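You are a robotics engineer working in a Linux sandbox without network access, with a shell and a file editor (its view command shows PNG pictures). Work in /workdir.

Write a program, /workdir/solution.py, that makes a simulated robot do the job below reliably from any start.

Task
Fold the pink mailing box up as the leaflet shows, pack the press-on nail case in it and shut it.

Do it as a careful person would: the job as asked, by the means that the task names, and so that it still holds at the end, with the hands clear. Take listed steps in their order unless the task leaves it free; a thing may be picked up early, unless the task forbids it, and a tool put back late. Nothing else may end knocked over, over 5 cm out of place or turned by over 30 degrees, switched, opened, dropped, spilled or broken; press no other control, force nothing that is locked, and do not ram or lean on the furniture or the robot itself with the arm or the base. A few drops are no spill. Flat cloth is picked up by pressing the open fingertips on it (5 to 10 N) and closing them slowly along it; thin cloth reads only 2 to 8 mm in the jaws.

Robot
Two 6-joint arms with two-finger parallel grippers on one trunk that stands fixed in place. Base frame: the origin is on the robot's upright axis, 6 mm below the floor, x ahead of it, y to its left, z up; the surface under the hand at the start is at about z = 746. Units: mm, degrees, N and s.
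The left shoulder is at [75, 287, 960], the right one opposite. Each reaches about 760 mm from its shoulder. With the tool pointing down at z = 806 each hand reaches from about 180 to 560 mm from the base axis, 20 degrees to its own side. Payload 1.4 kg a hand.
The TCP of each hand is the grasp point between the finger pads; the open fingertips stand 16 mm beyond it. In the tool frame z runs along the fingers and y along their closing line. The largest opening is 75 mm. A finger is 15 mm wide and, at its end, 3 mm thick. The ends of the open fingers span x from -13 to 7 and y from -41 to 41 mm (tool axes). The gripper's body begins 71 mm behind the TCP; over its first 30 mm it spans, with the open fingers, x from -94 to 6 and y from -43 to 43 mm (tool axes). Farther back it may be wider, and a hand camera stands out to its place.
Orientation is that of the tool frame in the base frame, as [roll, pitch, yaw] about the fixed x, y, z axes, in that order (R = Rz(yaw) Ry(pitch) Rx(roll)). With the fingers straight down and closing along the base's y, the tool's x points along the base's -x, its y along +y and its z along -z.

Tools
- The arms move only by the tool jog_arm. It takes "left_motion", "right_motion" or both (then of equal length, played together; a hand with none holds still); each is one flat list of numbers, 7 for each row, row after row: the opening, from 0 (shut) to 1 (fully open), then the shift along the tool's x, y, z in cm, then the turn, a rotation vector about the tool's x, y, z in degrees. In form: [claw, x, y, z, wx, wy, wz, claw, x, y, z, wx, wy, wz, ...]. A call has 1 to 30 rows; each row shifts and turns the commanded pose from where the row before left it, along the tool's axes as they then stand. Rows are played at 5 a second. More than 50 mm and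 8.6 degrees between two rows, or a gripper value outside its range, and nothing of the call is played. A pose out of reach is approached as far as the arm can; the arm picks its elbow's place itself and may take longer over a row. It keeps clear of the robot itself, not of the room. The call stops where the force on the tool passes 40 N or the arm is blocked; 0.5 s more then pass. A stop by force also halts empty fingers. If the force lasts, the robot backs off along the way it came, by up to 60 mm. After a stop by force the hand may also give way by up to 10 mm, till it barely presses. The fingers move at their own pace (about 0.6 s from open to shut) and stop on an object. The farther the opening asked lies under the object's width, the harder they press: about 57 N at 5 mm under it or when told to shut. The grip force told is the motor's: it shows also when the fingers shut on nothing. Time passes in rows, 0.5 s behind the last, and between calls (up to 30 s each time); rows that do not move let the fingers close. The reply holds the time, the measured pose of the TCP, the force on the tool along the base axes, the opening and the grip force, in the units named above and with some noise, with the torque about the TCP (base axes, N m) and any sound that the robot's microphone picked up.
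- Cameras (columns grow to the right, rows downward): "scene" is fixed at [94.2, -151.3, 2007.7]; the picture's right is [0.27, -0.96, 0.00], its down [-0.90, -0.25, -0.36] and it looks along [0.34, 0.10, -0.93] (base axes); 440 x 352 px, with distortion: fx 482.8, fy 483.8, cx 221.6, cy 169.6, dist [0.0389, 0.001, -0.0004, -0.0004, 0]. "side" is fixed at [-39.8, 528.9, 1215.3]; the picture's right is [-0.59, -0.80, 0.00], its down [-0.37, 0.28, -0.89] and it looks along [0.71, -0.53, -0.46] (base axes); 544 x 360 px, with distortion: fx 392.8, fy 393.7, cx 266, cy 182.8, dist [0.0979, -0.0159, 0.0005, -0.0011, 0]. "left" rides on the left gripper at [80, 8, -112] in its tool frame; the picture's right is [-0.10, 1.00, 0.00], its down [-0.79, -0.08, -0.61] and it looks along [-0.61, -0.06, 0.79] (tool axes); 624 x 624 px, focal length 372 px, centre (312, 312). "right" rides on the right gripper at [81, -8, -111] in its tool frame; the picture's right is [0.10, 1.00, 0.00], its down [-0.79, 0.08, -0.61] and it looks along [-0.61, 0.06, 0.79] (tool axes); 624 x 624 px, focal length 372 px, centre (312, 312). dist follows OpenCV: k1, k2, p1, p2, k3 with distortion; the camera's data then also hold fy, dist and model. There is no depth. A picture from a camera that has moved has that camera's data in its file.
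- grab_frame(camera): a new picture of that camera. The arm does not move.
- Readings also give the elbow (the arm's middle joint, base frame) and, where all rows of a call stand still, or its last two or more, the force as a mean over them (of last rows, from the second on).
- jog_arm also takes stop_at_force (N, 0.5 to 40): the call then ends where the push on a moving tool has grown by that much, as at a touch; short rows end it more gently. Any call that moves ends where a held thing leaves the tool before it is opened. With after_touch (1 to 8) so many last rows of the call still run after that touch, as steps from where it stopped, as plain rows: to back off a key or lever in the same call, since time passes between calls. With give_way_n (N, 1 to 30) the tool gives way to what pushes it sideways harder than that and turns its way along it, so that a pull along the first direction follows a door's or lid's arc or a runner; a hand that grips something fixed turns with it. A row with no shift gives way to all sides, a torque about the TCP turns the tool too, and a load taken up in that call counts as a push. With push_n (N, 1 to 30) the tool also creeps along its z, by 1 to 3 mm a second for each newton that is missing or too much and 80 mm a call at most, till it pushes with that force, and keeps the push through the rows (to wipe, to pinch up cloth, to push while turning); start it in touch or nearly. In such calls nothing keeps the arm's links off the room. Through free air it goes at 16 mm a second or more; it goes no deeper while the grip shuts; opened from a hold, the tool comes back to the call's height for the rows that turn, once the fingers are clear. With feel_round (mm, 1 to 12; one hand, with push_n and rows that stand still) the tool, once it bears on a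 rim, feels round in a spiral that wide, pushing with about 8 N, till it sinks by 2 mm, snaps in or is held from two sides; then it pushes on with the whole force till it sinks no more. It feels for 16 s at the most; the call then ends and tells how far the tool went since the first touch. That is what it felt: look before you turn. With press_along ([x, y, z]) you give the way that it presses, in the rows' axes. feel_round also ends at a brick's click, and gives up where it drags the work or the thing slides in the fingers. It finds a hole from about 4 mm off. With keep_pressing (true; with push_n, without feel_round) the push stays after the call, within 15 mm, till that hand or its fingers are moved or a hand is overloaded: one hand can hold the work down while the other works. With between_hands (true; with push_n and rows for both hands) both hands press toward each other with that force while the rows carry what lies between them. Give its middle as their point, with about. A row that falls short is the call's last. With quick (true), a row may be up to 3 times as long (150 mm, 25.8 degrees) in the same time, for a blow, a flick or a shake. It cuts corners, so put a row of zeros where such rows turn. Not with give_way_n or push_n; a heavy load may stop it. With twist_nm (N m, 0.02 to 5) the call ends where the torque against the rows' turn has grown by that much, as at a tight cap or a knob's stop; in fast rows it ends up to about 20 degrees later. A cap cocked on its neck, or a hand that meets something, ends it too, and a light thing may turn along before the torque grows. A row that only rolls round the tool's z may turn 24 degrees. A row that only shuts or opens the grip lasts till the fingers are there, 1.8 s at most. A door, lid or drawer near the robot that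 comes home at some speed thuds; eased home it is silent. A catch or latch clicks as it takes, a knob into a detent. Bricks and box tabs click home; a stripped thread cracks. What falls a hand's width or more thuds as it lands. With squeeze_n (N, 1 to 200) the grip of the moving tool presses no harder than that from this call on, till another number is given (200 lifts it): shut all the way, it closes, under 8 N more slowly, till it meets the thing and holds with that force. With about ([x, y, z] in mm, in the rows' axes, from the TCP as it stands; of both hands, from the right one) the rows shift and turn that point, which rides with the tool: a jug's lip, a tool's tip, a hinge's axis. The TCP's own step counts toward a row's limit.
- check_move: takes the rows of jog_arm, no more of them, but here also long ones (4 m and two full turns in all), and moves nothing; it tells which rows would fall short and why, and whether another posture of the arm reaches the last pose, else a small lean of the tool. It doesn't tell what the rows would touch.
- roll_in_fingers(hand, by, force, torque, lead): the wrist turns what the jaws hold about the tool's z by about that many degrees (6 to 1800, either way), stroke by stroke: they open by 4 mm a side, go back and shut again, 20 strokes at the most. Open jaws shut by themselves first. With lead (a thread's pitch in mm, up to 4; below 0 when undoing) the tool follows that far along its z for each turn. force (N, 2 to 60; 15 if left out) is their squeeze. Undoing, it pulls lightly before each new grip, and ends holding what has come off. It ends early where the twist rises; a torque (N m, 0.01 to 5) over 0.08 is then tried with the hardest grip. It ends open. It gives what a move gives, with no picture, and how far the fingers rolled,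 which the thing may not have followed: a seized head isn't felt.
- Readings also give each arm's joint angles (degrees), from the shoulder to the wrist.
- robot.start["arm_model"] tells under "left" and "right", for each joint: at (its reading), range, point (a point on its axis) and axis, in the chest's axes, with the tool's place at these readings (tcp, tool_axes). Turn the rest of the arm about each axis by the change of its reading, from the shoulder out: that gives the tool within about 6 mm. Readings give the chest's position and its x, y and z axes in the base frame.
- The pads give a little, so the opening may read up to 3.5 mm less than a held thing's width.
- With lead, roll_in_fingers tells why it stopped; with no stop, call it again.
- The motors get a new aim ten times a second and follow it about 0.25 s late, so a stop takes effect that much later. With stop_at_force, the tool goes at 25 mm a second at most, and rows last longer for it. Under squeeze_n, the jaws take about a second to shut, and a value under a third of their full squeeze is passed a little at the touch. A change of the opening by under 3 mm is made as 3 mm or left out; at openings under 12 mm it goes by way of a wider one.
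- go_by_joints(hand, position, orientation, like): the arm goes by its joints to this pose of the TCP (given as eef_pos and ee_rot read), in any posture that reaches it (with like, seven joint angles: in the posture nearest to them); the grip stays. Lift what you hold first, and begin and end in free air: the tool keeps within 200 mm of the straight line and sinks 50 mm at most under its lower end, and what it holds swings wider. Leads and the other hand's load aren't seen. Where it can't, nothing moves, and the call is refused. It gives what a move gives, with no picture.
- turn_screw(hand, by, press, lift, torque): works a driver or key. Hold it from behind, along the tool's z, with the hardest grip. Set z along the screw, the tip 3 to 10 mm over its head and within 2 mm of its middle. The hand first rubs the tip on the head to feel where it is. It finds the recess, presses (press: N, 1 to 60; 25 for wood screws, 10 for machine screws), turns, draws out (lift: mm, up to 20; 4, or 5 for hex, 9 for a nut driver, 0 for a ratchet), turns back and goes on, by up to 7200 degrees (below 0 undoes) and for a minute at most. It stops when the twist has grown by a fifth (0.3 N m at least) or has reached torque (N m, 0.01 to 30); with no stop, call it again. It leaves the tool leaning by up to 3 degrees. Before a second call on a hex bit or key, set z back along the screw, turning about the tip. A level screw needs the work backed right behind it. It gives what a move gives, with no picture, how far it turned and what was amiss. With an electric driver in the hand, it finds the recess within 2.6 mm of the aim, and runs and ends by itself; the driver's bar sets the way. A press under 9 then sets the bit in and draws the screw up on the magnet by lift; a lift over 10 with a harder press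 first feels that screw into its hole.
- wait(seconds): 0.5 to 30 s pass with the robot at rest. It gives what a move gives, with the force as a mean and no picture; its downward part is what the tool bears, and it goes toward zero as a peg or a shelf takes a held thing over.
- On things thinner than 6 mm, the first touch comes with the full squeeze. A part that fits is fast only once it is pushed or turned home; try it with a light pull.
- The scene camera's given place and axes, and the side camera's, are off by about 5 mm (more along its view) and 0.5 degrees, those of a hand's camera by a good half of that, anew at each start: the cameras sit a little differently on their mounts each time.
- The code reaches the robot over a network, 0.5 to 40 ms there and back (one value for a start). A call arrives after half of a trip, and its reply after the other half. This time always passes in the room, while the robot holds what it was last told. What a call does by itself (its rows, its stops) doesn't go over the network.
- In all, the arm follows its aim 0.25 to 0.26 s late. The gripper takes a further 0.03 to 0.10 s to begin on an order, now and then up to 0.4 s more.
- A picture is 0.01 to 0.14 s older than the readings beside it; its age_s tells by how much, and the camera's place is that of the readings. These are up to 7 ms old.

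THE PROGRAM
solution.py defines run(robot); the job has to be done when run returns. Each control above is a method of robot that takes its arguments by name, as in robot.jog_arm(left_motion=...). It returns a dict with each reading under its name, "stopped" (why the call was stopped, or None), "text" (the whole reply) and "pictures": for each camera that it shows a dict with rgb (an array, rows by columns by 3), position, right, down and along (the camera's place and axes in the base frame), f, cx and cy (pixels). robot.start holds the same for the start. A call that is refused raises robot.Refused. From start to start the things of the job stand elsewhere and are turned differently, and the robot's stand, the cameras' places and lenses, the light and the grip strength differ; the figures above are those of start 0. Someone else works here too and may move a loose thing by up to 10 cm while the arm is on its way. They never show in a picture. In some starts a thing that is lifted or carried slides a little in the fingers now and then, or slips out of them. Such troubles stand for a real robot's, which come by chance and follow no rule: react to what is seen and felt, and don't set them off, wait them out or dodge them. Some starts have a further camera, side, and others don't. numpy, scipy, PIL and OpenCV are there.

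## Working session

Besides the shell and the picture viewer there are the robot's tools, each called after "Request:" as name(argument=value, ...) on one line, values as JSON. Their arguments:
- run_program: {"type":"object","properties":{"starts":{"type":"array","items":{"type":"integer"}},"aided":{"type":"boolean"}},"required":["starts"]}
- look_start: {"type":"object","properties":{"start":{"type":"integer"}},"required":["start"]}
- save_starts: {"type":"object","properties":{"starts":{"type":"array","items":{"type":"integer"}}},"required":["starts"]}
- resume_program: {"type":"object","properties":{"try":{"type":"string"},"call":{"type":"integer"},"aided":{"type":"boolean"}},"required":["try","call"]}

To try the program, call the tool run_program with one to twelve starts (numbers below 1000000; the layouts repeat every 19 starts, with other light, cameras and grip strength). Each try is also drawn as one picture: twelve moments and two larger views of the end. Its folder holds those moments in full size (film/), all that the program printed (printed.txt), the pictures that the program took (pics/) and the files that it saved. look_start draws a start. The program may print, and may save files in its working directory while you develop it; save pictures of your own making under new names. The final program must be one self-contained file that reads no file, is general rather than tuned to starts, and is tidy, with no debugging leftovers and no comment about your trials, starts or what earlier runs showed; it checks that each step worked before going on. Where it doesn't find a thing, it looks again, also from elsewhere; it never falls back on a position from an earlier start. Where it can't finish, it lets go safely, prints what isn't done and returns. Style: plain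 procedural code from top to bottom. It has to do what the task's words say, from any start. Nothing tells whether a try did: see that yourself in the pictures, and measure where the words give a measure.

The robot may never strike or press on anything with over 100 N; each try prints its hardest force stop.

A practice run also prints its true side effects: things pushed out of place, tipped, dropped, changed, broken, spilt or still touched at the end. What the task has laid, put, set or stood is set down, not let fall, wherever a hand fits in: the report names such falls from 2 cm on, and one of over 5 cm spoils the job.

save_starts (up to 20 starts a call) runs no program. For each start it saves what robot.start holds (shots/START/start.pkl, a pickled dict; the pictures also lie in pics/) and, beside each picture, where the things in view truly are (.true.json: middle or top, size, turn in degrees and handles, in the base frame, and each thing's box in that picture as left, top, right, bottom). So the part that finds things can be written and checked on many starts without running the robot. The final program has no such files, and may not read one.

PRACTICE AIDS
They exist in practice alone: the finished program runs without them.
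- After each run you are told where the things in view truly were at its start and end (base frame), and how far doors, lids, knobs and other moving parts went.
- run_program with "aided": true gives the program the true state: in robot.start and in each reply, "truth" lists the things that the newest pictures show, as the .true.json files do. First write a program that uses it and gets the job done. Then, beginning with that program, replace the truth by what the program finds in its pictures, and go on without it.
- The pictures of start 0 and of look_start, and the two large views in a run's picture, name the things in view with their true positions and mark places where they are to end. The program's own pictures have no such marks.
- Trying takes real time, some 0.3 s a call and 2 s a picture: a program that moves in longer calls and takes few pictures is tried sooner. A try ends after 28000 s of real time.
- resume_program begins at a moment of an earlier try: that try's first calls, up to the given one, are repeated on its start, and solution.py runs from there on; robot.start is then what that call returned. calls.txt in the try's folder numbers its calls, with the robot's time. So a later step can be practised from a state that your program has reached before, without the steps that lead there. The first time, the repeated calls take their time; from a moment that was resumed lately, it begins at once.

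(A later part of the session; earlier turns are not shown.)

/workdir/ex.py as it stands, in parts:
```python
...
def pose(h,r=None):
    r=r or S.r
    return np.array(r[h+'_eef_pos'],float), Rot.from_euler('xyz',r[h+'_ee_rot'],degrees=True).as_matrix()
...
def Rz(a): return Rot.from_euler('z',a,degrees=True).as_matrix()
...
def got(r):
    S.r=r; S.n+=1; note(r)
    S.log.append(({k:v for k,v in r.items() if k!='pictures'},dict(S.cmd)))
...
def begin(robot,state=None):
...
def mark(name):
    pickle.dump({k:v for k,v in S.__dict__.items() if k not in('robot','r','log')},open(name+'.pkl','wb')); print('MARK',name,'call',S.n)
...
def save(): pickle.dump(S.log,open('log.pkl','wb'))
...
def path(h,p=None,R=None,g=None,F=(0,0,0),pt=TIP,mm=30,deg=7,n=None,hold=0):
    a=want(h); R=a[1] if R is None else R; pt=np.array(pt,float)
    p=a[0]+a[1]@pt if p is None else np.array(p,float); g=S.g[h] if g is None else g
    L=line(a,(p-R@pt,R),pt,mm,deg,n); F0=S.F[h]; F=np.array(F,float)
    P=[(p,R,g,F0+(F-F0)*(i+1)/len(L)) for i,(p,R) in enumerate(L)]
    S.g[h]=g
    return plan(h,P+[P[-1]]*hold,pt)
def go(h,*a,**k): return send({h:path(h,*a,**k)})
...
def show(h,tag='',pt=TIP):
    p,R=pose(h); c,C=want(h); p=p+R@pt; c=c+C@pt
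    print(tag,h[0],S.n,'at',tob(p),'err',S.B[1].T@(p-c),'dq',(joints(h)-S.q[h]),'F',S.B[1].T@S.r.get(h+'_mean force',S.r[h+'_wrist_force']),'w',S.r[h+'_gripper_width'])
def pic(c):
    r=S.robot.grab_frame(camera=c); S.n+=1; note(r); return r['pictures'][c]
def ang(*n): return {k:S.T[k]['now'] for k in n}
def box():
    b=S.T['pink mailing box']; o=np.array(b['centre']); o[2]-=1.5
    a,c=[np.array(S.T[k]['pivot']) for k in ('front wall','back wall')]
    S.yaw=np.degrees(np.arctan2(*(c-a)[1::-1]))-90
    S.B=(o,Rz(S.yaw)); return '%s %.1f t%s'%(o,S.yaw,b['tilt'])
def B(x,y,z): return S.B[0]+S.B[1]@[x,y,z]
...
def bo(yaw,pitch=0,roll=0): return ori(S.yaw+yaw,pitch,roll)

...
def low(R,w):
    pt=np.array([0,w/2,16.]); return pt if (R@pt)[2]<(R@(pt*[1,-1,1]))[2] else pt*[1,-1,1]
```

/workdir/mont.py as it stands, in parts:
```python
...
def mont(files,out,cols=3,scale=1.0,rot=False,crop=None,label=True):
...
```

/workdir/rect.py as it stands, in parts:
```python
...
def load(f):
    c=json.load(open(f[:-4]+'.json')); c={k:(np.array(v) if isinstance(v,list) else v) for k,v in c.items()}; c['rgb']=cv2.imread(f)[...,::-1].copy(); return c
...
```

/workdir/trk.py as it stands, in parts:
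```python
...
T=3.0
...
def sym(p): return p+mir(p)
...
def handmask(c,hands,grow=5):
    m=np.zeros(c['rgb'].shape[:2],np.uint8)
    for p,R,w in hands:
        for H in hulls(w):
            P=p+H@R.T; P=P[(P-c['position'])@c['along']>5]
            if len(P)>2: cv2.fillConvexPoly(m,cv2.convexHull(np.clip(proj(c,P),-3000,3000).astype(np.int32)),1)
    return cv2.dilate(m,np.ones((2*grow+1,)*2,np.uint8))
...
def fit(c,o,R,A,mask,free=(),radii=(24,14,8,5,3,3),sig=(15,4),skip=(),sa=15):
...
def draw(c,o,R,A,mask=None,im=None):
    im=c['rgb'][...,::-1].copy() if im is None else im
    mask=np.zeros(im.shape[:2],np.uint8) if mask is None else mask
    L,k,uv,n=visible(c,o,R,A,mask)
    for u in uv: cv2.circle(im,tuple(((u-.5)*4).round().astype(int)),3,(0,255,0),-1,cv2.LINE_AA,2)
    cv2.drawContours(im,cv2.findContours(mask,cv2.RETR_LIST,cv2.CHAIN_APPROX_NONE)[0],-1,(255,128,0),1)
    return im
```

```bash
cd /workdir; cat kin.py; echo ------; cat trk.py; echo ------; cat solution.py
```

```text
import numpy as np, pickle
from scipy.spatial.transform import Rotation as Rot
from scipy.optimize import least_squares
M=pickle.load(open('/workdir/shots/0/start.pkl','rb'))['arm_model']
def rot(ax,a):
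    x,y,z=ax; K=np.array([[0,-z,y],[z,0,-x],[-y,x,0]])
    return np.eye(3)+np.sin(a)*K+(1-np.cos(a))*K@K
J=[0,1,3,4,5,6]
def fk(h,q,full=False):
    m=M[h]; R=np.eye(3); t=np.zeros(3); pts=[];axs=[]
    for j,a in zip(J,q):
        ax=np.array(m['axis'][j]); ax=ax/np.linalg.norm(ax); p=np.array(m['point'][j])
        pts.append(R@p+t+[0,0,960]); axs.append(R@ax)
        Q=rot(ax,np.radians(a-m['at'][j]))
        t=t+R@(p-Q@p); R=R@Q
    T=np.array(m['tool_axes']).T
    P=R@np.array(m['tcp'])+t+[0,0,960]
    if full: return P,R@T,np.array(pts),np.array(axs)
    return P,R@T
LO=np.array([M['left']['range'][j][0] for j in J]); HI=np.array([M['left']['range'][j][1] for j in J])
def ik(h,p,R,q0=None,it=60):
    if q0 is None:
        s=1 if h=='left' else -1
        az=np.degrees(np.arctan2(p[1]-300*s,p[0]-60))
        q0=np.array([-s*az,40,70,60,90,0.])
    q=np.array(q0,float)
    for i in range(it):
        P,Q,pts,axs=fk(h,q,True)
        e=np.r_[p-P,200*Rot.from_matrix(R@Q.T).as_rotvec()]
        if np.linalg.norm(e)<0.05: break
        Jm=np.vstack([np.cross(axs,P-pts).T,200*axs.T])
        d=np.degrees(np.linalg.solve(Jm.T@Jm+25*np.eye(6),Jm.T@e))
        d*=min(1,25/np.abs(d).max())
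        q=np.clip(q+d,LO,HI)
    return q,np.linalg.norm(e)
if __name__=='__main__':
    print(fk('left',[22.8, 9.9,  89.8, 68.4, 117.1, 64.6])[0],[396.7, 202.7, 999.0])
    print(fk('left',[25.7, 47.5, 60.8, 74.7, 88.4, 25.7])[0],[422.7, 99.1, 881.0])
    print(fk('right',[-30.8, 24.8,  80.7, 73.8, 90.6, -30.6])[0],[346.6, -499.0, 951.6])
    np.set_printoptions(precision=2,suppress=True)
    for h in M:
        for x in fk(h,[0,0,90,0,90,0],True): print(x)
------
import numpy as np, cv2
from scipy.spatial.transform import Rotation as Rot
from rect import proj,load,hit,ray
T=3.0
def mir(p): return [(-x,y) for x,y in p[::-1]]
def sym(p): return p+mir(p)
# name: (parent, hinge point, hinge axis, outline)
PAN={'base':(None,None,None,sym([(86.5,-69),(86.5,69)])),
 'front':('base',(0,-69),(-1,0),sym([(86.5,-112),(86.5,-69)])),
 'top':('front',(0,-112),(-1,0),sym([(84,-119),(84,-112)])),
 'inner':('top',(0,-119),(-1,0),sym([(29,-160),(31,-163),(64,-163),(66,-160),(81,-160),(83,-119)])),
 'back':('base',(0,69),(1,0),sym([(86.5,69),(86.5,112)])),
 'lid':('back',(0,112),(1,0),sym([(82,112),(82,240)])),
 'flap':('lid',(0,240),(1,0),sym([(76,240),(66,275)]))}
for s,n in ((1,'R'),(-1,'L')):
    f=(lambda p:p) if s>0 else mir
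    PAN['side'+n]=('base',(s*86.5,0),(0,-s),f([(86.5,-65.7),(129.5,-65.7),(129.5,65.7),(86.5,65.7)]))
    PAN['fear'+n]=('side'+n,(0,-65.7),(-1,0),f([(88,-65.7),(88,-120),(118,-120),(127.5,-103),(127.5,-65.7)]))
    PAN['bear'+n]=('side'+n,(0,65.7),(1,0),f([(88,65.7),(127.5,65.7),(127.5,98),(117,114.7),(88,114.7)]))
    PAN['wing'+n]=('lid',(s*82,0),(0,-s),f([(82,117),(91,121),(104,136),(114,157),(114,221),(82,233)]))
NAMES=list(PAN)
TRUE={'front':'front wall','top':'wall top','inner':'inner wall','back':'back wall','lid':'lid','flap':'lid flap'}
for n,w in (('L','left'),('R','right')): TRUE.update({'side'+n:w+' side','fear'+n:w+' front ear','bear'+n:w+' back ear','wing'+n:w+' lid wing'})
def frames(A):
    F={'base':(np.eye(3),np.zeros(3))}
    for n in NAMES[1:]:
        par,p,ax,_=PAN[n]; p=np.array([*p,T/2]); Q=Rot.from_rotvec(np.radians(A.get(n,0))*np.array([*ax,0])).as_matrix()
        R,t=F[par]; F[n]=(R@Q,t+R@(p-Q@p))
    return F
def inpoly(P,x,y):
    P=np.array(P); ins=np.zeros(x.shape,bool)
    for (a,b),(c,d) in zip(P,np.roll(P,-1,0)):
        if b!=d: ins^=((b>y)!=(d>y))&(x<(c-a)*(y-b)/(d-b)+a)
    return ins
def samples(step=4):
    out=[]
    for k,n in enumerate(NAMES):
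        P=np.array(PAN[n][3],float)
        polys=[P]
        if n=='base': polys+=[np.array(q) for q in (SLOT,mir(SLOT))]
        for P in polys:
          for a,b in zip(P,np.roll(P,-1,0)):
            L=np.linalg.norm(b-a); m=max(1,int(L/step)); u=(b-a)/L; nr=np.array([u[1],-u[0]])
            for t in (np.arange(m)+.5)/m:
                p=a+(b-a)*t; o=p+nr*.3
                nb=[j for j,x in enumerate(NAMES) if x!=n and inpoly(PAN[x][3],o[:1],o[1:])[0]]
                out.append((k,*p,*nr,nb[0] if nb else -1))
    return np.array(out)
SLOT=[(29,-66),(29,-60.5),(65.5,-60.5),(65.5,-66)]
SM=samples()

def feat(rgb):
    f=np.log(cv2.GaussianBlur(rgb.astype(np.float32),(0,0),.7)+12)
    return f[...,0]+1.3*f[...,2]-2.3*f[...,1], f.mean(-1)
def hulls(w):
    out=[]
    for s in (1,-1):
        f=lambda rows:np.array([(x,s*(w/2+y),z) for xs,t,z in rows for x in xs for y in (0,t)],float)
        out+=[f([((-6,6),2.5,16),((-28,6),7,-8)]),f([((-28,6),7,-8),((-65,6),23,-46)]),f([((-94,7),24,-52),((-94,7),24,-71),((-65,6),23,-46)])]
    bx=lambda xs,ys,zs:np.array([(x,y,z) for x in xs for y in ys for z in zs],float)
    return out+[bx((-94,8),(-45,45),(-62,-95)),bx((-80,-8),(-36,36),(-95,-200))]
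def handmask(c,hands,grow=5):
    m=np.zeros(c['rgb'].shape[:2],np.uint8)
    for p,R,w in hands:
        for H in hulls(w):
            P=p+H@R.T; P=P[(P-c['position'])@c['along']>5]
            if len(P)>2: cv2.fillConvexPoly(m,cv2.convexHull(np.clip(proj(c,P),-3000,3000).astype(np.int32)),1)
    return cv2.dilate(m,np.ones((2*grow+1,)*2,np.uint8))
def hidden(P,k,eye,F):
    hid=np.zeros(len(P),bool)
    for j,n in enumerate(NAMES):
        R,t=F[n]; e=R.T@(eye-t); Q=(P-t)@R
        for z in (0.1,T-.1):
            s=(z-e[2])/(Q[:,2]-e[2]+1e-9); X=e+s[:,None]*(Q-e)
            hid|=(s>0)&(s<.995)&(k!=j)&inpoly(PAN[n][3],X[:,0],X[:,1])
    return hid
def place(L,k,F):
    R=np.array([F[n][0] for n in NAMES])[k]; t=np.array([F[n][1] for n in NAMES])[k]
    return np.einsum('nij,nj->ni',R,L)+t
def visible(c,o,R,A,mask,skip=()):
    F=frames(A); eye=R.T@(c['position']-o)
    S=SM[(SM[:,5]<0)&~np.isin(SM[:,0],[NAMES.index(n) for n in skip])]; k=S[:,0].astype(int)
    h=np.array([(F[n][0].T@(eye-F[n][1]))[2] for n in NAMES])[k]
    L=np.c_[S[:,1:3],np.where(h>T/2,T,0)]; P=place(L,k,F)
    W=lambda L:o+place(L,k,F)@R.T
    front=(W(L)-c['position'])@c['along']>30
    uv=proj(c,W(L)); tg=proj(c,W(L+np.c_[-S[:,4],S[:,3],0*h]))-uv; ou=proj(c,W(L+np.c_[S[:,3:5],0*h]))-uv
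    n=np.c_[tg[:,1],-tg[:,0]]; n/=np.linalg.norm(n,axis=1,keepdims=True)+1e-9; wide=(n*ou).sum(1); n*=np.sign(wide)[:,None]
    Hh,Ww=mask.shape; ok=front&(uv>4).all(1)&(uv<[Ww-5,Hh-5]).all(1)&(abs(h)>.12*np.linalg.norm(P-eye,axis=1))
    ok[ok]=mask[uv[ok,1].astype(int),uv[ok,0].astype(int)]==0
    ok[ok]=~hidden(P[ok],k[ok],eye,F)
    return L[ok],k[ok],uv[ok],n[ok]
def profile(img,uv,n,r):
    s=np.arange(-r,r+1.); P=(uv[:,None]+s[None,:,None]*n[:,None]-.5).astype(np.float32)
    return cv2.remap(img,P[...,0],P[...,1],cv2.INTER_LINEAR,borderMode=cv2.BORDER_REPLICATE)
def fit(c,o,R,A,mask,free=(),radii=(24,14,8,5,3,3),sig=(15,4),skip=(),sa=15):
    M,V=feat(c['rgb']); A0=dict(A); x=np.zeros(6+len(free)); piv=c['position']+c['along']*140
    sg=np.r_[[sig[0]]*3,[sig[1]]*3,[sa]*len(free)]
    def state(x):
        Q=Rot.from_rotvec(np.radians(x[3:6])).as_matrix()
        return piv+Q@(o-piv)+x[:3],Q@R,{**A0,**{n:A0.get(n,0)+d for n,d in zip(free,x[6:])}}
    for r in radii:
        L,k,uv,n=visible(c,*state(x),mask,skip)
        if len(L)<10: return None
        p=profile(M,uv,n,r+3); bad=profile(mask.astype(np.float32),uv,n,r+3)[:,2:-2]>0
        g=(p[:,:-4]+p[:,1:-3]-p[:,3:-1]-p[:,4:])/2; g[bad]=0
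        s=np.arange(-r-1,r+2.); i=(np.minimum(g,.3)*(1-.3*(s/r)**2)+g*.05)[:,1:-1].argmax(1)+1; a=np.arange(len(i))
        g0,g1,g2=g[a,i-1],g[a,i],g[a,i+1]
        d=s[i]+np.clip(.5*(g0-g2)/np.minimum(g0-2*g1+g2,-1e-6),-.5,.5); w=np.clip((g1-.04)/.1,0,1); tgt=uv+n*d[:,None]
        def res(x):
            o1,R1,A1=state(x); return ((proj(c,o1+place(L,k,frames(A1))@R1.T)-tgt)*n).sum(1)
        e=res(x); J=np.array([(res(x+.01*v)-e)/.01 for v in np.eye(len(x))]).T; dx=0*x
        for sc in (r/2,r/3,r/4,r/5):
            ww=w/(1+((e+J@dx)/max(sc,.7))**2)**2/max(1,r/4)**2*.3
            Hs=J.T@(J*ww[:,None])+np.diag(1/sg**2); dx=-np.linalg.solve(Hs,J.T@(ww*e)+x/sg**2)
        x=x+dx
    e=res(x); good=(abs(e)<1.5)&(w>.3)
    return dict(pose=state(x),n=len(e),frac=good.mean(),rms=np.sqrt((e[good]**2).mean()),sd=np.sqrt(np.diag(np.linalg.inv(Hs))),x=x,uv=tgt-n*(-e[:,None]),good=good,L=L,k=k,e=e)
def draw(c,o,R,A,mask=None,im=None):
    im=c['rgb'][...,::-1].copy() if im is None else im
    mask=np.zeros(im.shape[:2],np.uint8) if mask is None else mask
    L,k,uv,n=visible(c,o,R,A,mask)
    for u in uv: cv2.circle(im,tuple(((u-.5)*4).round().astype(int)),3,(0,255,0),-1,cv2.LINE_AA,2)
    cv2.drawContours(im,cv2.findContours(mask,cv2.RETR_LIST,cv2.CHAIN_APPROX_NONE)[0],-1,(255,128,0),1)
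    return im
------
import sys; sys.path.insert(0,'/workdir')
from ex import *
def run(robot):
    begin(robot); print(box())
    L,Rr=H
    go(Rr,[300,-330,900],ori(0,10))
    R=bo(-80,25,0)
    go(L,B(20,30,60),R,1)
    go(L,B(20,30,3),mm=15)
    go(L,F=(0,0,-5),n=2); show(L)
    d=np.array([370,-90,0])-S.B[0]*[1,1,0]
    go(L,B(20,30,3)+d,F=(0,0,-5),mm=20); print(box()); show(L); pic(L)
    d=np.array([370,-90,0])-S.B[0]*[1,1,0]
    go(L,want(L)[0]+want(L)[1]@TIP+d,F=(0,0,-5),mm=20); print(box()); show(L)
    go(L,F=(0,0,0),n=2); go(L,B(20,30,40),g=0); go(L,B(55,30,30),bo(-100,35)); go(L,B(55,30,3),mm=15); go(L,F=(0,0,-15),n=3); show(L)
    R=bo(0,35,90); pt=low(R,75)
    go(Rr,B(-160,-10,30),R,1,pt=pt); go(Rr,B(-150,-10,-15),pt=pt,mm=15); show(Rr,pt=pt)
    go(Rr,B(-118,-10,-15),pt=pt,mm=10); show(Rr,pt=pt); print(ang('left side'),box())
    pic(Rr); pic('scene')
    mark('a')
    for x,z in ((-118,0),(-118,10),(-112,20),(-102,28),(-92,28),(-82,28),(-72,26)):
        go(Rr,B(x,-10,z),pt=pt,mm=8); show(Rr,pt=pt); print(ang('left side','left back ear','left front ear'),box())
        if x>-118 or z==10:
            go(Rr,B(-140,-10,min(z-10,10)),pt=pt,mm=12); print('   rest',ang('left side')); go(Rr,B(-122,-10,5),pt=pt,mm=12)
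    for i in range(3):
        got(robot.wait(seconds=4)); print(ang('left side'))
    pic(Rr)
    mark('b')
    save()
```

View /workdir/start0/pics/000_side.png

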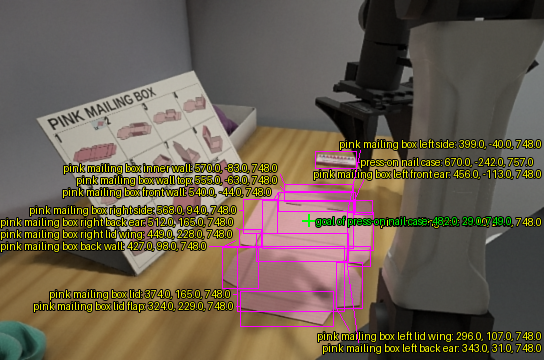

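```bash
cd /workdir; ls shots/0/pics runs runs/009_start0 runs/009_start0/pics tmp; cat shots/0/pics/*scene*.true.json | python3 -c "
import json,sys
d=json.load(sys.stdin)
for t in (d if isinstance(d,list) else d.get('things',d)): print(t)
"; cat runs/009_start0/printed.txt | head -40; cat rect.py mont.py
```

```text
runs:
002_start17
003_start17
004_start0
005_start0
006_start0
007_start0
008_start0
009_start0

runs/009_start0:
a.pkl
b.pkl
calls.txt
film
film.png
log.pkl
pics
printed.txt
solution.py

runs/009_start0/pics:
000_left.json
000_left.png
000_right.json
000_right.png
000_scene.json
000_scene.png
000_side.json
000_side.png
009_left.json
009_left.png
023_right.json
023_right.png
024_scene.json
024_scene.png
053_right.json
053_right.png

shots/0/pics:
000_left.json
000_left.png
000_left.true.json
000_right.json
000_right.png
000_right.true.json
000_scene.json
000_scene.png
000_scene.true.json
000_side.json
000_side.png
000_side.true.json

tmp:
a.png
all.png
all_left.png
all_side.png
b.png
colX.pkl
s0.png
{'name': 'pink mailing box', 'centre': [484.0, 27.0, 748.0], 'size': [173.0, 138.0, 3.0], 'yaw': 38.0, 'tilt': 0, 'foot_top_z': [746.0, 749.0], 'box': [166, 152, 231, 226]}
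{'name': 'press-on nail case', 'centre': [670.0, -242.0, 757.0], 'size': [112.0, 54.0, 22.0], 'yaw': -140.0, 'tilt': 0, 'foot_top_z': [746.0, 768.0], 'box': [288, 131, 324, 173]}
{'name': 'pink mailing box inside', 'top': [482.0, 29.0, 749.0], 'size': [146.0, 101.0], 'yaw': 38.0}
{'name': 'pink mailing box left lid wing', 'centre': [296.0, 107.0, 748.0], 'handles': [[281.0, 108.0, 748.0]], 'moves': 'turns', 'axis': [-0.62, 0.78, 0.0], 'pivot': [310.0, 115.0, 748.0], 'now': 0.0, 'shut_open': [90.0, 0.0], 'box': [123, 231, 165, 259]}
{'name': 'pink mailing box left front ear', 'centre': [456.0, -113.0, 748.0], 'handles': [[476.0, -123.0, 748.0]], 'moves': 'turns', 'axis': [-0.78, -0.62, 0.0], 'pivot': [439.0, -92.0, 748.0], 'now': -0.0, 'shut_open': [90.0, 0.0], 'box': [230, 201, 252, 221]}
{'name': 'pink mailing box left side', 'centre': [399.0, -40.0, 748.0], 'moves': 'turns', 'axis': [-0.62, 0.78, 0.0], 'pivot': [416.0, -26.0, 748.0], 'now': 0.0, 'shut_open': [90.0, 0.0], 'box': [183, 208, 236, 240]}
{'name': 'pink mailing box left back ear', 'centre': [343.0, 31.0, 748.0], 'handles': [[339.0, 51.0, 748.0]], 'moves': 'turns', 'axis': [0.78, 0.62, 0.0], 'pivot': [357.0, 11.0, 748.0], 'now': 0.0, 'shut_open': [90.0, 0.0], 'box': [167, 227, 189, 245]}
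{'name': 'pink mailing box lid', 'centre': [374.0, 165.0, 748.0], 'moves': 'turns', 'axis': [0.78, 0.62, 0.0], 'pivot': [414.0, 115.0, 748.0], 'now': 0.0, 'shut_open': [90.0, 0.0], 'box': [116, 216, 167, 250]}
{'name': 'pink mailing box lid flap', 'centre': [324.0, 229.0, 748.0], 'handles': [[318.0, 237.0, 748.0]], 'moves': 'turns', 'axis': [0.78, 0.62, 0.0], 'pivot': [335.0, 216.0, 748.0], 'now': 0.0, 'shut_open': [90.0, 0.0], 'box': [100, 230, 120, 248]}
{'name': 'pink mailing box back wall', 'centre': [427.0, 98.0, 748.0], 'moves': 'turns', 'axis': [0.78, 0.62, 0.0], 'pivot': [441.0, 81.0, 748.0], 'now': -0.0, 'shut_open': [90.0, 0.0], 'box': [159, 190, 183, 232]}
{'name': 'pink mailing box front wall', 'centre': [540.0, -44.0, 748.0], 'moves': 'turns', 'axis': [-0.78, -0.62, 0.0], 'pivot': [526.0, -27.0, 748.0], 'now': -0.0, 'shut_open': [90.0, 0.0], 'box': [207, 147, 246, 207]}
{'name': 'pink mailing box wall top', 'centre': [555.0, -63.0, 748.0], 'moves': 'turns', 'axis': [-0.78, -0.62, 0.0], 'pivot': [553.0, -61.0, 748.0], 'now': -0.0, 'shut_open': [90.0, 0.0], 'box': [222, 147, 247, 200]}
{'name': 'pink mailing box inner wall', 'centre': [570.0, -83.0, 748.0], 'handles': [[579.0, -93.0, 748.0]], 'moves': 'turns', 'axis': [-0.78, -0.62, 0.0], 'pivot': [557.0, -66.0, 748.0], 'now': 0.0, 'shut_open': [90.0, 0.0], 'box': [223, 143, 258, 200]}
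{'name': 'pink mailing box right lid wing', 'centre': [449.0, 228.0, 748.0], 'handles': [[452.0, 243.0, 748.0]], 'moves': 'turns', 'axis': [0.62, -0.78, 0.0], 'pivot': [438.0, 216.0, 748.0], 'now': 0.0, 'shut_open': [90.0, 0.0]}
{'name': 'pink mailing box right back ear', 'centre': [512.0, 165.0, 748.0], 'handles': [[498.0, 176.0, 748.0]], 'moves': 'turns', 'axis': [0.78, 0.62, 0.0], 'pivot': [528.0, 146.0, 748.0], 'now': 0.0, 'shut_open': [90.0, 0.0], 'box': [141, 157, 158, 167]}
{'name': 'pink mailing box right side', 'centre': [568.0, 94.0, 748.0], 'moves': 'turns', 'axis': [0.62, -0.78, 0.0], 'pivot': [551.0, 81.0, 748.0], 'now': 0.0, 'shut_open': [90.0, 0.0], 'box': [156, 140, 206, 168]}
[484.   27.  746.5] 38.2 t0
 l 6 at [19.1 30.9  8.5] err [-0.9  0.9  5.5] dq [-0.2 -0.8 -0.1  1.  -0.8 -0.4] F [ 1.1 -1.1 11. ] w 74.9
[420.  -56.  746.5] 36.5 t0
 l 7 at [-17.5  27.6  11.9] err [23.8 -5.3  8.9] dq [-1.5 -0.6 -0.7 -0.2  3.4 -0.9] F [3.  3.2 8.7] w 74.5
[383.  -86.  746.5] 36.5 t0
 l 9 at [-35.5  30.4  13.2] err [18.7 -7.  10.2] dq [-1.  -1.1 -0.  -0.6  3.3 -0.1] F [ 2.4 -0.6  5.6] w 74.9
 l 14 at [54.6 31.   6.2] err [-0.4  1.   3.2] dq [ 0.1 -0.8  0.6 -0.   0.1 -0.2] F [-0.8  1.3 18.8] w 0.0
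  ! 15 None {'right hand out of reach, approached as far as the arm can': "row 18 (row 18: the arm would meet the robot's body; short by 10.0 mm and 6.0 degrees)"}
 r 17 at [-151.   -10.2  -15.5] err [-1.  -0.2 -0.5] dq [-0.1  0.1  0.   0.1  0.  -0.1] F [-0.9 -0.1  2.5] w 74.9
 r 18 at [-128.9  -10.4  -19.5] err [-10.8  -0.4  -4.5] dq [-0.1  0.2  0.3  1.9 -0.2 -0.2] F [-2.5  0.1  1.2] w 74.9
{'left side': -0.0} [377.  -92.  746.5] 35.5 t0
MARK a call 20
 r 21 at [-124.7  -10.2   -2.2] err [-6.7 -0.2 -2.2] dq [-0.1 -0.3  0.5  0.8 -0.3  0.1] F [ 0.6 -0.4 -1.3] w 74.9
{'left side': 2.3, 'left back ear': 0.1, 'left front ear': 0.0} [377.  -92.  746.5] 35.5 t0
 r 22 at [-117.9   -9.1   11. ] err [0.1 0.9 1. ] dq [-0.  -0.5  0.1  0.3 -0.3  0.1] F [-0.1 -0.  -1.5] w 74.9
{'left side': 1.3, 'left back ear': 0.1, 'left front ear': 0.0} [377.  -92.  746.5] 35.9 t0
   rest {'left side': 1.3}
 r 25 at [-109.8  -10.7   21.8] err [ 2.2 -0.7  1.8] dq [-0.3 -0.3 -0.3  0.3 -0.2 -0.4] F [ 0.   0.  -2.4] w 74.9
{'left side': 1.3, 'left back ear': 0.1, 'left front ear': 0.0} [377.  -92.  746.5] 35.9 t0
   rest {'left side': 1.3}
 r 28 at [-100.1   -9.8   29.9] err [1.9 0.2 1.9] dq [-0.1 -0.3 -0.3  0.4 -0.2 -0.3] F [-0.3 -0.  -0.9] w 74.9
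{'left side': 0.0, 'left back ear': 0.1, 'left front ear': 0.0} [377.  -92.  746.5] 35.9 t0
   rest {'left side': 0.0}
 r 31 at [-90.2  -9.7  30.8] err [1.8 0.3 2.8] dq [ 0.1 -0.3 -0.6  0.9  0.1  0. ] F [-0.6  0.5 -0.8] w 74.9
{'left side': 0.0, 'left back ear': 0.2, 'left front ear': 0.0} [378.  -92.  746.5] 35.9 t0
   rest {'left side': 0.0}
 r 34 at [-80.6 -10.5  27. ] err [ 1.4 -0.5 -1. ] dq [-0.2  0.5 -0.2 -0.3 -0.2 -0.4] F [-1.1  0.4  0.7] w 74.9
{'left side': -0.0, 'left back ear': 0.2, 'left front ear': 0.0} [378.  -92.  746.5] 35.5 t0
   rest {'left side': -0.0}
 r 37 at [-72.1 -11.2  25.3] err [-0.1 -1.2 -0.7] dq [-0.4  0.3 -0.2  0.2 -0.3 -0.4] F [-1.4 -0.6 -0.9] w 74.9
{'left side': 0.0, 'left back ear': 0.2, 'left front ear': 0.0} [378.  -92.  746.5] 35.5 t0
   rest {'left side': 0.0}
{'left side': -1.0}
{'left side': -1.0}
{'left side': -1.0}
MARK b call 43
import json,cv2,numpy as np
def load(f):
    c=json.load(open(f[:-4]+'.json')); c={k:(np.array(v) if isinstance(v,list) else v) for k,v in c.items()}; c['rgb']=cv2.imread(f)[...,::-1].copy(); return c
def proj(c,P):
    d=P-c['position']; z=d@c['along']; x=d@c['right']/z; y=d@c['down']/z
    if 'dist' in c:
        k1,k2,p1,p2,k3=c['dist']; r=x*x+y*y; s=1+k1*r+k2*r*r+k3*r**3
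        x,y=x*s+2*p1*x*y+p2*(r+2*x*x),y*s+p1*(r+2*y*y)+2*p2*x*y
    return np.stack([x*c['f']+c['cx'],y*c.get('fy',c['f'])+c['cy']],-1)
def rect(c,o,yaw,s=3,x=(-150,150),y=(-180,300)):
    X,Y=np.meshgrid(np.arange(x[0],x[1],1/s),np.arange(y[1],y[0],-1/s))
    a=np.radians(yaw); P=np.stack([o[0]+X*np.cos(a)-Y*np.sin(a),o[1]+X*np.sin(a)+Y*np.cos(a),X*0+o[2]],-1)
    uv=proj(c,P).astype(np.float32)
    return cv2.remap(c['rgb'],uv[...,0],uv[...,1],cv2.INTER_CUBIC)
if __name__=='__main__':
    from mont import mont
    ims=[rect(load(f'runs/003_start17/pics/{n}_left.png'),[476,105,741],58.9,2)[...,::-1] for n in ('031','034','045')]
    mont(ims,'tmp/a.png',3)
def ray(c,uv):
    uv=np.array(uv,float); x=(uv[...,0]-c['cx'])/c['f']; y=(uv[...,1]-c['cy'])/c.get('fy',c['f'])
    if 'dist' in c:
        x0,y0=x,y
        for _ in range(5):
            r=x*x+y*y; s=1+c['dist'][0]*r+c['dist'][1]*r*r; x,y=x0/s,y0/s
    return x[...,None]*c['right']+y[...,None]*c['down']+c['along']
def hit(c,uv,z):
    d=ray(c,uv); return c['position']+d*((z-c['position'][2])/d[...,2])[...,None]
import sys,cv2,numpy as np,glob,os
# mont.py out cols scale files...
def mont(files,out,cols=3,scale=1.0,rot=False,crop=None,label=True):
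    ims=[]
    for f in files:
        im=cv2.imread(f) if isinstance(f,str) else f.copy()
        if crop: im=im[crop[1]:crop[3],crop[0]:crop[2]]
        if rot: im=im[::-1,::-1].copy()
        im=cv2.resize(im,None,fx=scale,fy=scale,interpolation=cv2.INTER_CUBIC if scale>1 else cv2.INTER_AREA)
        if label and isinstance(f,str): cv2.putText(im,os.path.basename(f)[:-4],(3,14),0,0.5,(0,255,255),1)
        ims.append(im)
    H=max(i.shape[0] for i in ims); W=max(i.shape[1] for i in ims)
    ims=[np.pad(i,((0,H-i.shape[0]),(0,W-i.shape[1]),(0,0))) for i in ims]
    while len(ims)%cols: ims.append(np.zeros_like(ims[0]))
    cv2.imwrite(out,np.vstack([np.hstack(ims[i:i+cols]) for i in range(0,len(ims),cols)]))
if __name__=='__main__':
    mont(sys.argv[4:],sys.argv[1],int(sys.argv[2]),float(sys.argv[3]))
```

```bash
cd /workdir; python3 - <<'E'
import re
s=open('trk.py').read()
s=s.replace("'front':('base',(0,-69),(-1,0),sym([(86.5,-112),(86.5,-69)]))","'front':('base',(0,-69),(-1,0),sym([(87.5,-112),(87.5,-69)]))")
s=s.replace("sym([(82,112),(82,240)])","sym([(82.5,112),(82.5,240)])")
s=s.replace("sym([(76,240),(66,275)])","sym([(76.5,240),(65.5,275)])")
s=s.replace("f([(86.5,-65.7),(129.5,-65.7),(129.5,65.7),(86.5,65.7)])","f([(86.5,-65.7),(129.2,-65.7),(129.2,65.7),(86.5,65.7)])")
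s=s.replace("f([(88,-65.7),(88,-120),(118,-120),(127.5,-103),(127.5,-65.7)])","f([(89.5,-65.7),(89.5,-121.5),(117,-121.5),(127,-101),(127,-65.7)])")
s=s.replace("f([(88,65.7),(127.5,65.7),(127.5,98),(117,114.7),(88,114.7)])","f([(89.5,65.7),(127,65.7),(127,96),(116,116),(89.5,116)])")
s=s.replace("f([(82,117),(91,121),(104,136),(114,157),(114,221),(82,233)])","f([(82.5,119),(90,121),(97,127),(105,137),(116,155.5),(116,219.5),(82.5,233)])")
s=s.replace("SLOT=[(29,-66),(29,-60.5),(65.5,-60.5),(65.5,-66)]","SLOT=[(29,-65),(29,-60.3),(66,-60.3),(66,-65)]")
open('trk.py','w').write(s)
E
cat > t2.py <<'E'
import pickle,numpy as np,cv2
from trk import *
from ex import pose,Rz
from mont import mont
np.set_printoptions(precision=1,suppress=True)
log=pickle.load(open('runs/009_start0/log.pkl','rb'))
for i,(r,c) in enumerate(log[:20]): print(i,r['time_s'],r['right_eef_pos'])
c=load('runs/009_start0/pics/023_right.png')
r=log[16][0]
hands=[(*pose(h,r),r[h+'_gripper_width']) for h in ('left','right')]
m=handmask(c,hands)
o=np.array([377,-92,746.5]);R=Rz(35.5)
f=fit(c,o,R,{},m)
print(f['x'],f['frac'],f['rms'],f['n'],f['sd'])
o1,R1,A=f['pose']
p,Q=pose('right',r); 
for s in (1,-1):
    t=p+Q@[0,s*37.5,16]; print(R.T@(t-o),R1.T@(t-o1))
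mont([draw(c,o,R,{},m),draw(c,*f['pose'],m)],'tmp/a.png',2,1,True)
E
python3 t2.py
```

```text
0 1.2 [339.0, -200.0, 959.0]
1 2.0 [339.0, -200.0, 959.0]
2 3.5 [295.0, -330.4, 916.4]
3 6.2 [294.9, -330.6, 916.4]
4 7.5 [294.9, -330.6, 916.4]
5 8.5 [294.9, -330.6, 916.4]
6 10.8 [294.9, -330.6, 916.4]
7 12.2 [294.9, -330.6, 916.4]
8 13.1 [294.9, -330.6, 916.4]
9 14.3 [294.9, -330.6, 916.4]
10 15.6 [294.9, -330.6, 916.4]
11 16.5 [294.9, -330.6, 916.4]
12 17.7 [294.9, -330.6, 916.4]
13 21.8 [284.2, -196.6, 821.9]
14 22.6 [284.3, -197.0, 821.8]
15 24.1 [290.0, -177.6, 764.5]
16 25.5 [308.9, -163.8, 759.7]
17 26.7 [304.3, -166.3, 777.4]
18 27.6 [308.6, -161.9, 791.1]
19 28.8 [290.1, -177.4, 779.7]
[-2.5 -2.3 -3.6 -0.6 -0.9  2.8] 0.4122137404580153 0.401294613792042 131 [0.9 2.3 5.2 0.6 1.1 0.4]
[-120.3  -11.2  -19.5] [-116.9   -9.3  -15.7]
[-57.8 -28.4  18.3] [-55.1 -30.2  21.3]
```

View /workdir/tmp/a.png

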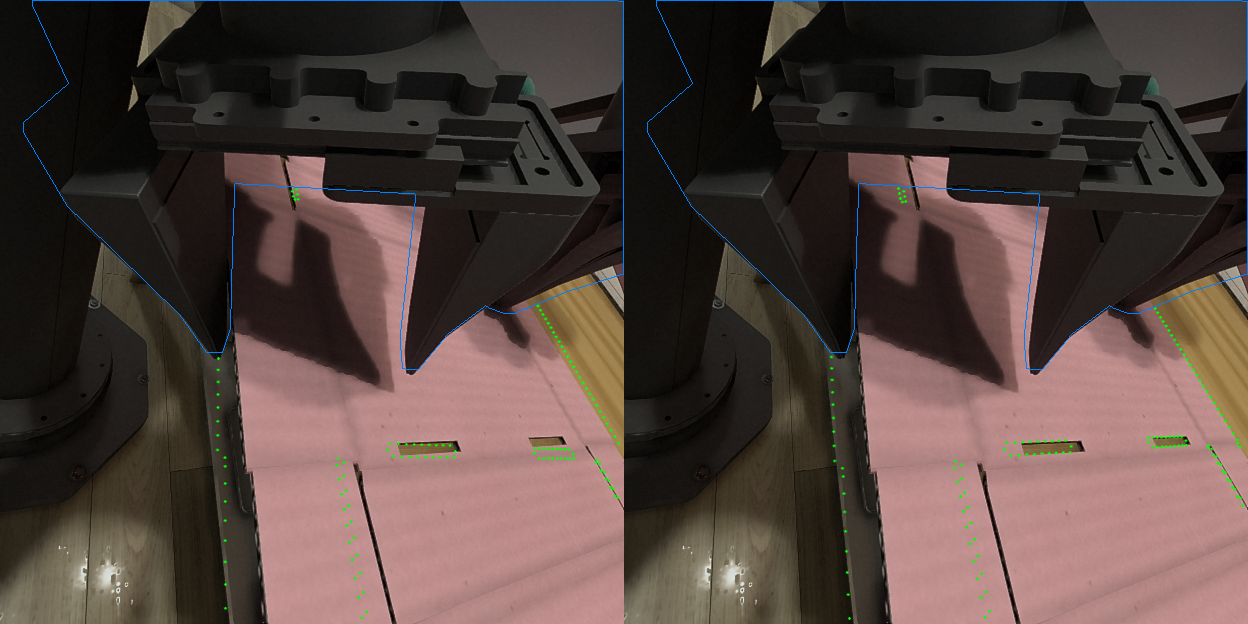

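```bash
cd /workdir; cat > solution.py <<'E'
import sys; sys.path.insert(0,'/workdir')
from ex import *
def run(robot):
    begin(robot,'/workdir/runs/009_start0/a.pkl'); pic('scene'); print(box())
    L,Rr=H
    R=bo(0,50,90); pt=low(R,75)
    go(Rr,B(-150,-20,-20),R,1,pt=pt,mm=15); show(Rr,pt=pt)
    go(Rr,B(-112,-20,-22),R,pt=pt,mm=10); show(Rr,pt=pt); print(ang('left side'),box())
    pic(Rr)
    for x,z in ((-112,0),(-110,10),(-105,20),(-98,24),(-90,26),(-80,26),(-70,24),(-60,22),(-50,18)):
        go(Rr,B(x,-20,z),R,pt=pt,mm=6,hold=2); show(Rr,pt=pt); print(ang('left side','left back ear','left front ear'),box())
        if z>0:
            go(Rr,B(-112,-20,min(z-20,0)),R,pt=pt,mm=10,hold=3); print('   rest',ang('left side'))
    for i in range(3):
        got(robot.wait(seconds=4)); print(ang('left side'))
    pic(Rr)
    mark('b')
    save()
E
```

```text
(no output)
```

Request:
resume_program(try="009_start0", call=20, aided=true)

```text
start 0: the program ran to its end; ended at 79 s after 27 calls; force stops 0; side effects: nail box is still touched; nail box left side is still touched; picture: runs/010_start0/film.png
truly, at the start (base frame, mm): pink mailing box middle [484.0, 27.0, 748.0], turned 38.0 degrees; press-on nail case middle [670.0, -242.0, 757.0], turned -140.0 degrees; pink mailing box inside top [482.0, 29.0, 749.0], turned 38.0 degrees; pink mailing box left lid wing middle [296.0, 107.0, 748.0], turned to 0.0 degrees (shut 90.0, open 0.0); pink mailing box left front ear middle [456.0, -113.0, 748.0], turned to -0.0 degrees (shut 90.0, open 0.0); pink mailing box left side middle [399.0, -40.0, 748.0], turned to 0.0 degrees (shut 90.0, open 0.0); pink mailing box left back ear middle [343.0, 31.0, 748.0], turned to 0.0 degrees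 (shut 90.0, open 0.0); pink mailing box lid middle [374.0, 165.0, 748.0], turned to 0.0 degrees (shut 90.0, open 0.0); pink mailing box lid flap middle [324.0, 229.0, 748.0], turned to 0.0 degrees (shut 90.0, open 0.0); pink mailing box back wall middle [427.0, 98.0, 748.0], turned to -0.0 degrees (shut 90.0, open 0.0); pink mailing box front wall middle [540.0, -44.0, 748.0], turned to -0.0 degrees (shut 90.0, open 0.0); pink mailing box wall top middle [555.0, -63.0, 748.0], turned to -0.0 degrees (shut 90.0, open 0.0); pink mailing box inner wall middle [570.0, -83.0, 748.0], turned to 0.0 degrees (shut 90.0, open 0.0); pink mailing box right lid wing middle [449.0, 228.0, 748.0], turned to 0.0 degrees (shut 90.0, open 0.0); pink mailing box right back ear middle [512.0, 165.0, 748.0], turned to 0.0 degrees (shut 90.0, open 0.0); pink mailing box right side middle [568.0, 94.0, 748.0], turned to 0.0 degrees (shut 90.0, open 0.0)
truly, at the end (base frame, mm): pink mailing box middle [388.0, -92.0, 748.0], turned 39.0 degrees; press-on nail case middle [670.0, -242.0, 757.0], turned -140.0 degrees; pink mailing box inside top [387.0, -90.0, 749.0], turned 39.0 degrees; pink mailing box left side middle [304.0, -160.0, 749.0], turned to 2.0 degrees (shut 90.0, open 0.0); pink mailing box right side middle [472.0, -23.0, 749.0], turned to 1.4 degrees (shut 90.0, open 0.0); pink mailing box right back ear middle [415.0, 46.0, 749.0], turned to 0.1 degrees (shut 90.0, open 0.0); pink mailing box left front ear middle [363.0, -232.0, 749.0], turned to 0.0 degrees (shut 90.0, open 0.0); pink mailing box back wall middle [331.0, -21.0, 748.0], turned to 0.1 degrees (shut 90.0, open 0.0); pink mailing box left back ear middle [247.0, -90.0, 749.0], turned to 0.1 degrees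 (shut 90.0, open 0.0); pink mailing box front wall middle [445.0, -162.0, 748.0], turned to 0.5 degrees (shut 90.0, open 0.0); pink mailing box right front ear middle [530.0, -95.0, 749.0], turned to 0.0 degrees (shut 90.0, open 0.0); pink mailing box right lid wing middle [351.0, 109.0, 748.0], turned to 0.4 degrees (shut 90.0, open 0.0); pink mailing box wall top middle [461.0, -181.0, 748.0], turned to -0.0 degrees (shut 90.0, open 0.0); pink mailing box lid middle [277.0, 45.0, 748.0], turned to -0.1 degrees (shut 90.0, open 0.0); pink mailing box inner wall middle [476.0, -200.0, 749.0], turned to -0.0 degrees (shut 90.0, open 0.0); pink mailing box left lid wing middle [199.0, -15.0, 748.0], turned to 0.0 degrees (shut 90.0, open 0.0)
truly, parts that move: pink mailing box left lid wing turns from 90 (shut) to 0 (open) degrees: 0 at the start, 0 to 0 on the way, 0 at the end; pink mailing box left front ear turns from 90 (shut) to 0 (open) degrees: -0 at the start, -0 to -0 on the way, 0 at the end; pink mailing box left side turns from 90 (shut) to 0 (open) degrees: 0 at the start, -3.3 to 7.8 on the way, 2 at the end; pink mailing box left back ear turns from 90 (shut) to 0 (open) degrees: 0 at the start, 0 to 0.1 on the way, 0.1 at the end; pink mailing box lid turns from 90 (shut) to 0 (open) degrees: 0 at the start, -0.1 to 0 on the way, -0.1 at the end; pink mailing box lid flap turns from 90 (shut) to 0 (open) degrees: 0 at the start, 0 to 0 on the way, 0 at the end; pink mailing box back wall turns from 90 (shut) to 0 (open) degrees: -0 at the start, -0 to 1.5 on the way, 0.1 at the end; pink mailing box front wall turns from 90 (shut) to 0 (open) degrees: -0 at the start, -0 to 0.5 on the way, 0.5 at the end
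309.6 -167.   791.5] [ 38.3  27.4 175.  -74.   92.1 -88.2] 13.423255115996794
  unreachable right [ 309.6 -167.   791.5] [ 38.3  27.4 175.  -74.   92.1 -88.2] 13.423255115996794
   rest {'left side': 6.6}
 r 36 at [-114.5  -20.7   -0.4] err [-34.5  -0.7 -26.4] dq [0.2 1.2 0.8 6.4 0.4 1.2] F [-4.6  0.1 -4. ] w 74.9
{'left side': 7.6, 'left back ear': 0.1, 'left front ear': 0.0} [380.  -92.  749.5] 35.9 t2
  unreachable right [ 315.6 -163.2  794.3] [ 38.   24.8 175.  -70.   91.9 -88.4] 1.178339477921135
  unreachable right [ 310.6 -167.   788.5] [ 38.   29.5 175.  -75.8  91.9 -88.4] 10.756489080074587
  unreachable right [ 310.6 -167.   788.5] [ 38.   29.5 175.  -75.8  91.9 -88.4] 10.75648908007458
  unreachable right [ 310.6 -167.   788.5] [ 38.   29.5 175.  -75.8  91.9 -88.4] 10.756489080074541
  unreachable right [ 310.6 -167.   788.5] [ 38.   29.5 175.  -75.8  91.9 -88.4] 10.75648908007458
   rest {'left side': 3.5}
 r 38 at [-113.1  -24.2   -6.5] err [-43.1  -4.2 -30.5] dq [-0.4  1.   1.   8.3  0.6  1. ] F [-6.  -0.5 -3.6] w 74.9
{'left side': 5.6, 'left back ear': 0.1, 'left front ear': 0.0} [382.  -93.  747.5] 37.4 t0
  unreachable right [ 314.8 -170.   786.5] [ 36.2  30.7 175.  -76.6  90.5 -89.6] 7.195143903065845
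  unreachable right [ 314.8 -170.   786.5] [ 36.2  30.7 175.  -76.6  90.5 -89.6] 7.195143903065915
  unreachable right [ 314.8 -170.   786.5] [ 36.2  30.7 175.  -76.6  90.5 -89.6] 7.195143903065972
  unreachable right [ 314.8 -170.   786.5] [ 36.2  30.7 175.  -76.6  90.5 -89.6] 7.195143903066138
   rest {'left side': 5.1}
 r 40 at [-112.2  -21.   -12.1] err [-52.2  -1.  -34.1] dq [0.2 1.2 2.1 8.1 1.3 1.4] F [-8.6 -0.2  0.1] w 74.9
{'left side': -3.3, 'left back ear': 0.1, 'left front ear': 0.0} [384.  -92.  747.5] 37.9 t0
  unreachable right [ 317.6 -169.8  786.5] [ 35.7  30.4 175.  -75.7  90.1 -89.9] 2.782074375338496
  unreachable right [ 317.6 -169.8  786.5] [ 35.7  30.4 175.  -75.7  90.1 -89.9] 2.782074375338512
  unreachable right [ 317.6 -169.8  786.5] [ 35.7  30.4 175.  -75.7  90.1 -89.9] 2.7820743753383286
  unreachable right [ 317.6 -169.8  786.5] [ 35.7  30.4 175.  -75.7  90.1 -89.9] 2.782074375338547
   rest {'left side': 4.0}
 r 42 at [-105.6  -23.4  -19.5] err [-55.6  -3.4 -37.5] dq [-0.1  1.6  1.6  9.3  1.7  1.2] F [-8.  -1.1 -2. ] w 74.9
{'left side': 1.1, 'left back ear': 0.1, 'left front ear': 0.0} [388.  -92.  746.5] 39.1 t0
   rest {'left side': 2.0}
{'left side': 2.0}
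{'left side': 2.0}
{'left side': 2.0}
MARK b call 47
```

```bash
cd /workdir; grep -v unreach runs/010_start0/printed.txt | head -40; ls runs/010_start0/pics runs/010_start0/film
```

```text
[377.  -92.  746.5] 35.5 t0
  ! 22 None {'right hand out of reach, approached as far as the arm can': "row 4 (row 4: the arm would meet the robot's body; short by 7.0 mm and 4.0 degrees)"}
 r 23 at [-129.6  -15.7  -19.2] err [-0.2  0.1 -0.1] dq [-0.  -0.   0.   0.1 -0.1 -0.2] F [ 1.  -0.5 -0.2] w 74.9
  ! 24 None {'right hand out of reach, approached as far as the arm can': "row 1 (row 1: the arm would meet the robot's body; short by 4.0 mm and 3.0 degrees)"}
 r 25 at [-128.   -16.3  -19.1] err [-0.3  0.  -0.2] dq [ 0.   0.1  0.  -0.   0.   0. ] F [-0.4  0.2  1.4] w 74.9
{'left side': -0.0} [377.  -92.  746.5] 35.9 t0
 r 27 at [-114.4  -17.6   -8.1] err [-15.1   1.8 -11.5] dq [ 0.5 -0.4  0.3  4.1  0.3  1.1] F [-0.8  1.3  1.1] w 74.9
{'left side': 1.5, 'left back ear': 0.1, 'left front ear': 0.0} [377.  -92.  746.5] 35.9 t0
 r 28 at [-113.6  -17.8    1.2] err [-16.5   1.5 -13.1] dq [0.5 0.3 0.4 3.4 0.3 1.2] F [-1.1  0.3 -4.2] w 74.9
{'left side': 6.7, 'left back ear': 0.1, 'left front ear': 0.0} [378.  -92.  748.5] 35.9 t1
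   rest {'left side': 0.1}
 r 30 at [-114.9  -19.    10.5] err [-13.7   0.8 -11.1] dq [-0.1  0.3  0.4  2.5 -0.4  0.8] F [-0.1  0.5 -4.7] w 74.9
{'left side': 7.3, 'left back ear': 0.1, 'left front ear': 0.0} [378.  -92.  752.5] 35.5 t4
   rest {'left side': 6.6}
 r 32 at [-113.9  -19.9   10. ] err [-15.9   0.1 -14. ] dq [0.2 0.6 0.  3.8 0.3 1.3] F [-1.8 -0.4 -4.2] w 74.9
{'left side': 7.6, 'left back ear': 0.1, 'left front ear': 0.0} [378.  -92.  753.5] 35.9 t5
   rest {'left side': 7.2}
 r 34 at [-113.7  -19.7    6.6] err [-23.7   0.3 -19.4] dq [0.2 0.9 0.5 4.5 0.3 1.2] F [-3.6 -0.5 -4.2] w 74.9
{'left side': 7.8, 'left back ear': 0.1, 'left front ear': 0.0} [379.  -92.  752.5] 35.9 t4
   rest {'left side': 6.6}
 r 36 at [-114.5  -20.7   -0.4] err [-34.5  -0.7 -26.4] dq [0.2 1.2 0.8 6.4 0.4 1.2] F [-4.6  0.1 -4. ] w 74.9
{'left side': 7.6, 'left back ear': 0.1, 'left front ear': 0.0} [380.  -92.  749.5] 35.9 t2
   rest {'left side': 3.5}
 r 38 at [-113.1  -24.2   -6.5] err [-43.1  -4.2 -30.5] dq [-0.4  1.   1.   8.3  0.6  1. ] F [-6.  -0.5 -3.6] w 74.9
{'left side': 5.6, 'left back ear': 0.1, 'left front ear': 0.0} [382.  -93.  747.5] 37.4 t0
   rest {'left side': 5.1}
 r 40 at [-112.2  -21.   -12.1] err [-52.2  -1.  -34.1] dq [0.2 1.2 2.1 8.1 1.3 1.4] F [-8.6 -0.2  0.1] w 74.9
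{'left side': -3.3, 'left back ear': 0.1, 'left front ear': 0.0} [384.  -92.  747.5] 37.9 t0
   rest {'left side': 4.0}
 r 42 at [-105.6  -23.4  -19.5] err [-55.6  -3.4 -37.5] dq [-0.1  1.6  1.6  9.3  1.7  1.2] F [-8.  -1.1 -2. ] w 74.9
{'left side': 1.1, 'left back ear': 0.1, 'left front ear': 0.0} [388.  -92.  746.5] 39.1 t0
   rest {'left side': 2.0}
{'left side': 2.0}
{'left side': 2.0}
{'left side': 2.0}
MARK b call 47
runs/010_start0/film:
00_0s.png
01_6s.png
02_18s.png
03_24s.png
04_26s.png
05_31s.png
06_37s.png
07_48s.png
08_55s.png
09_60s.png
10_75s.png
11_79s.png

runs/010_start0/pics:
025_scene.json
025_scene.png
026_scene.json
026_scene.png
031_right.json
031_right.png
060_right.json
060_right.png
```

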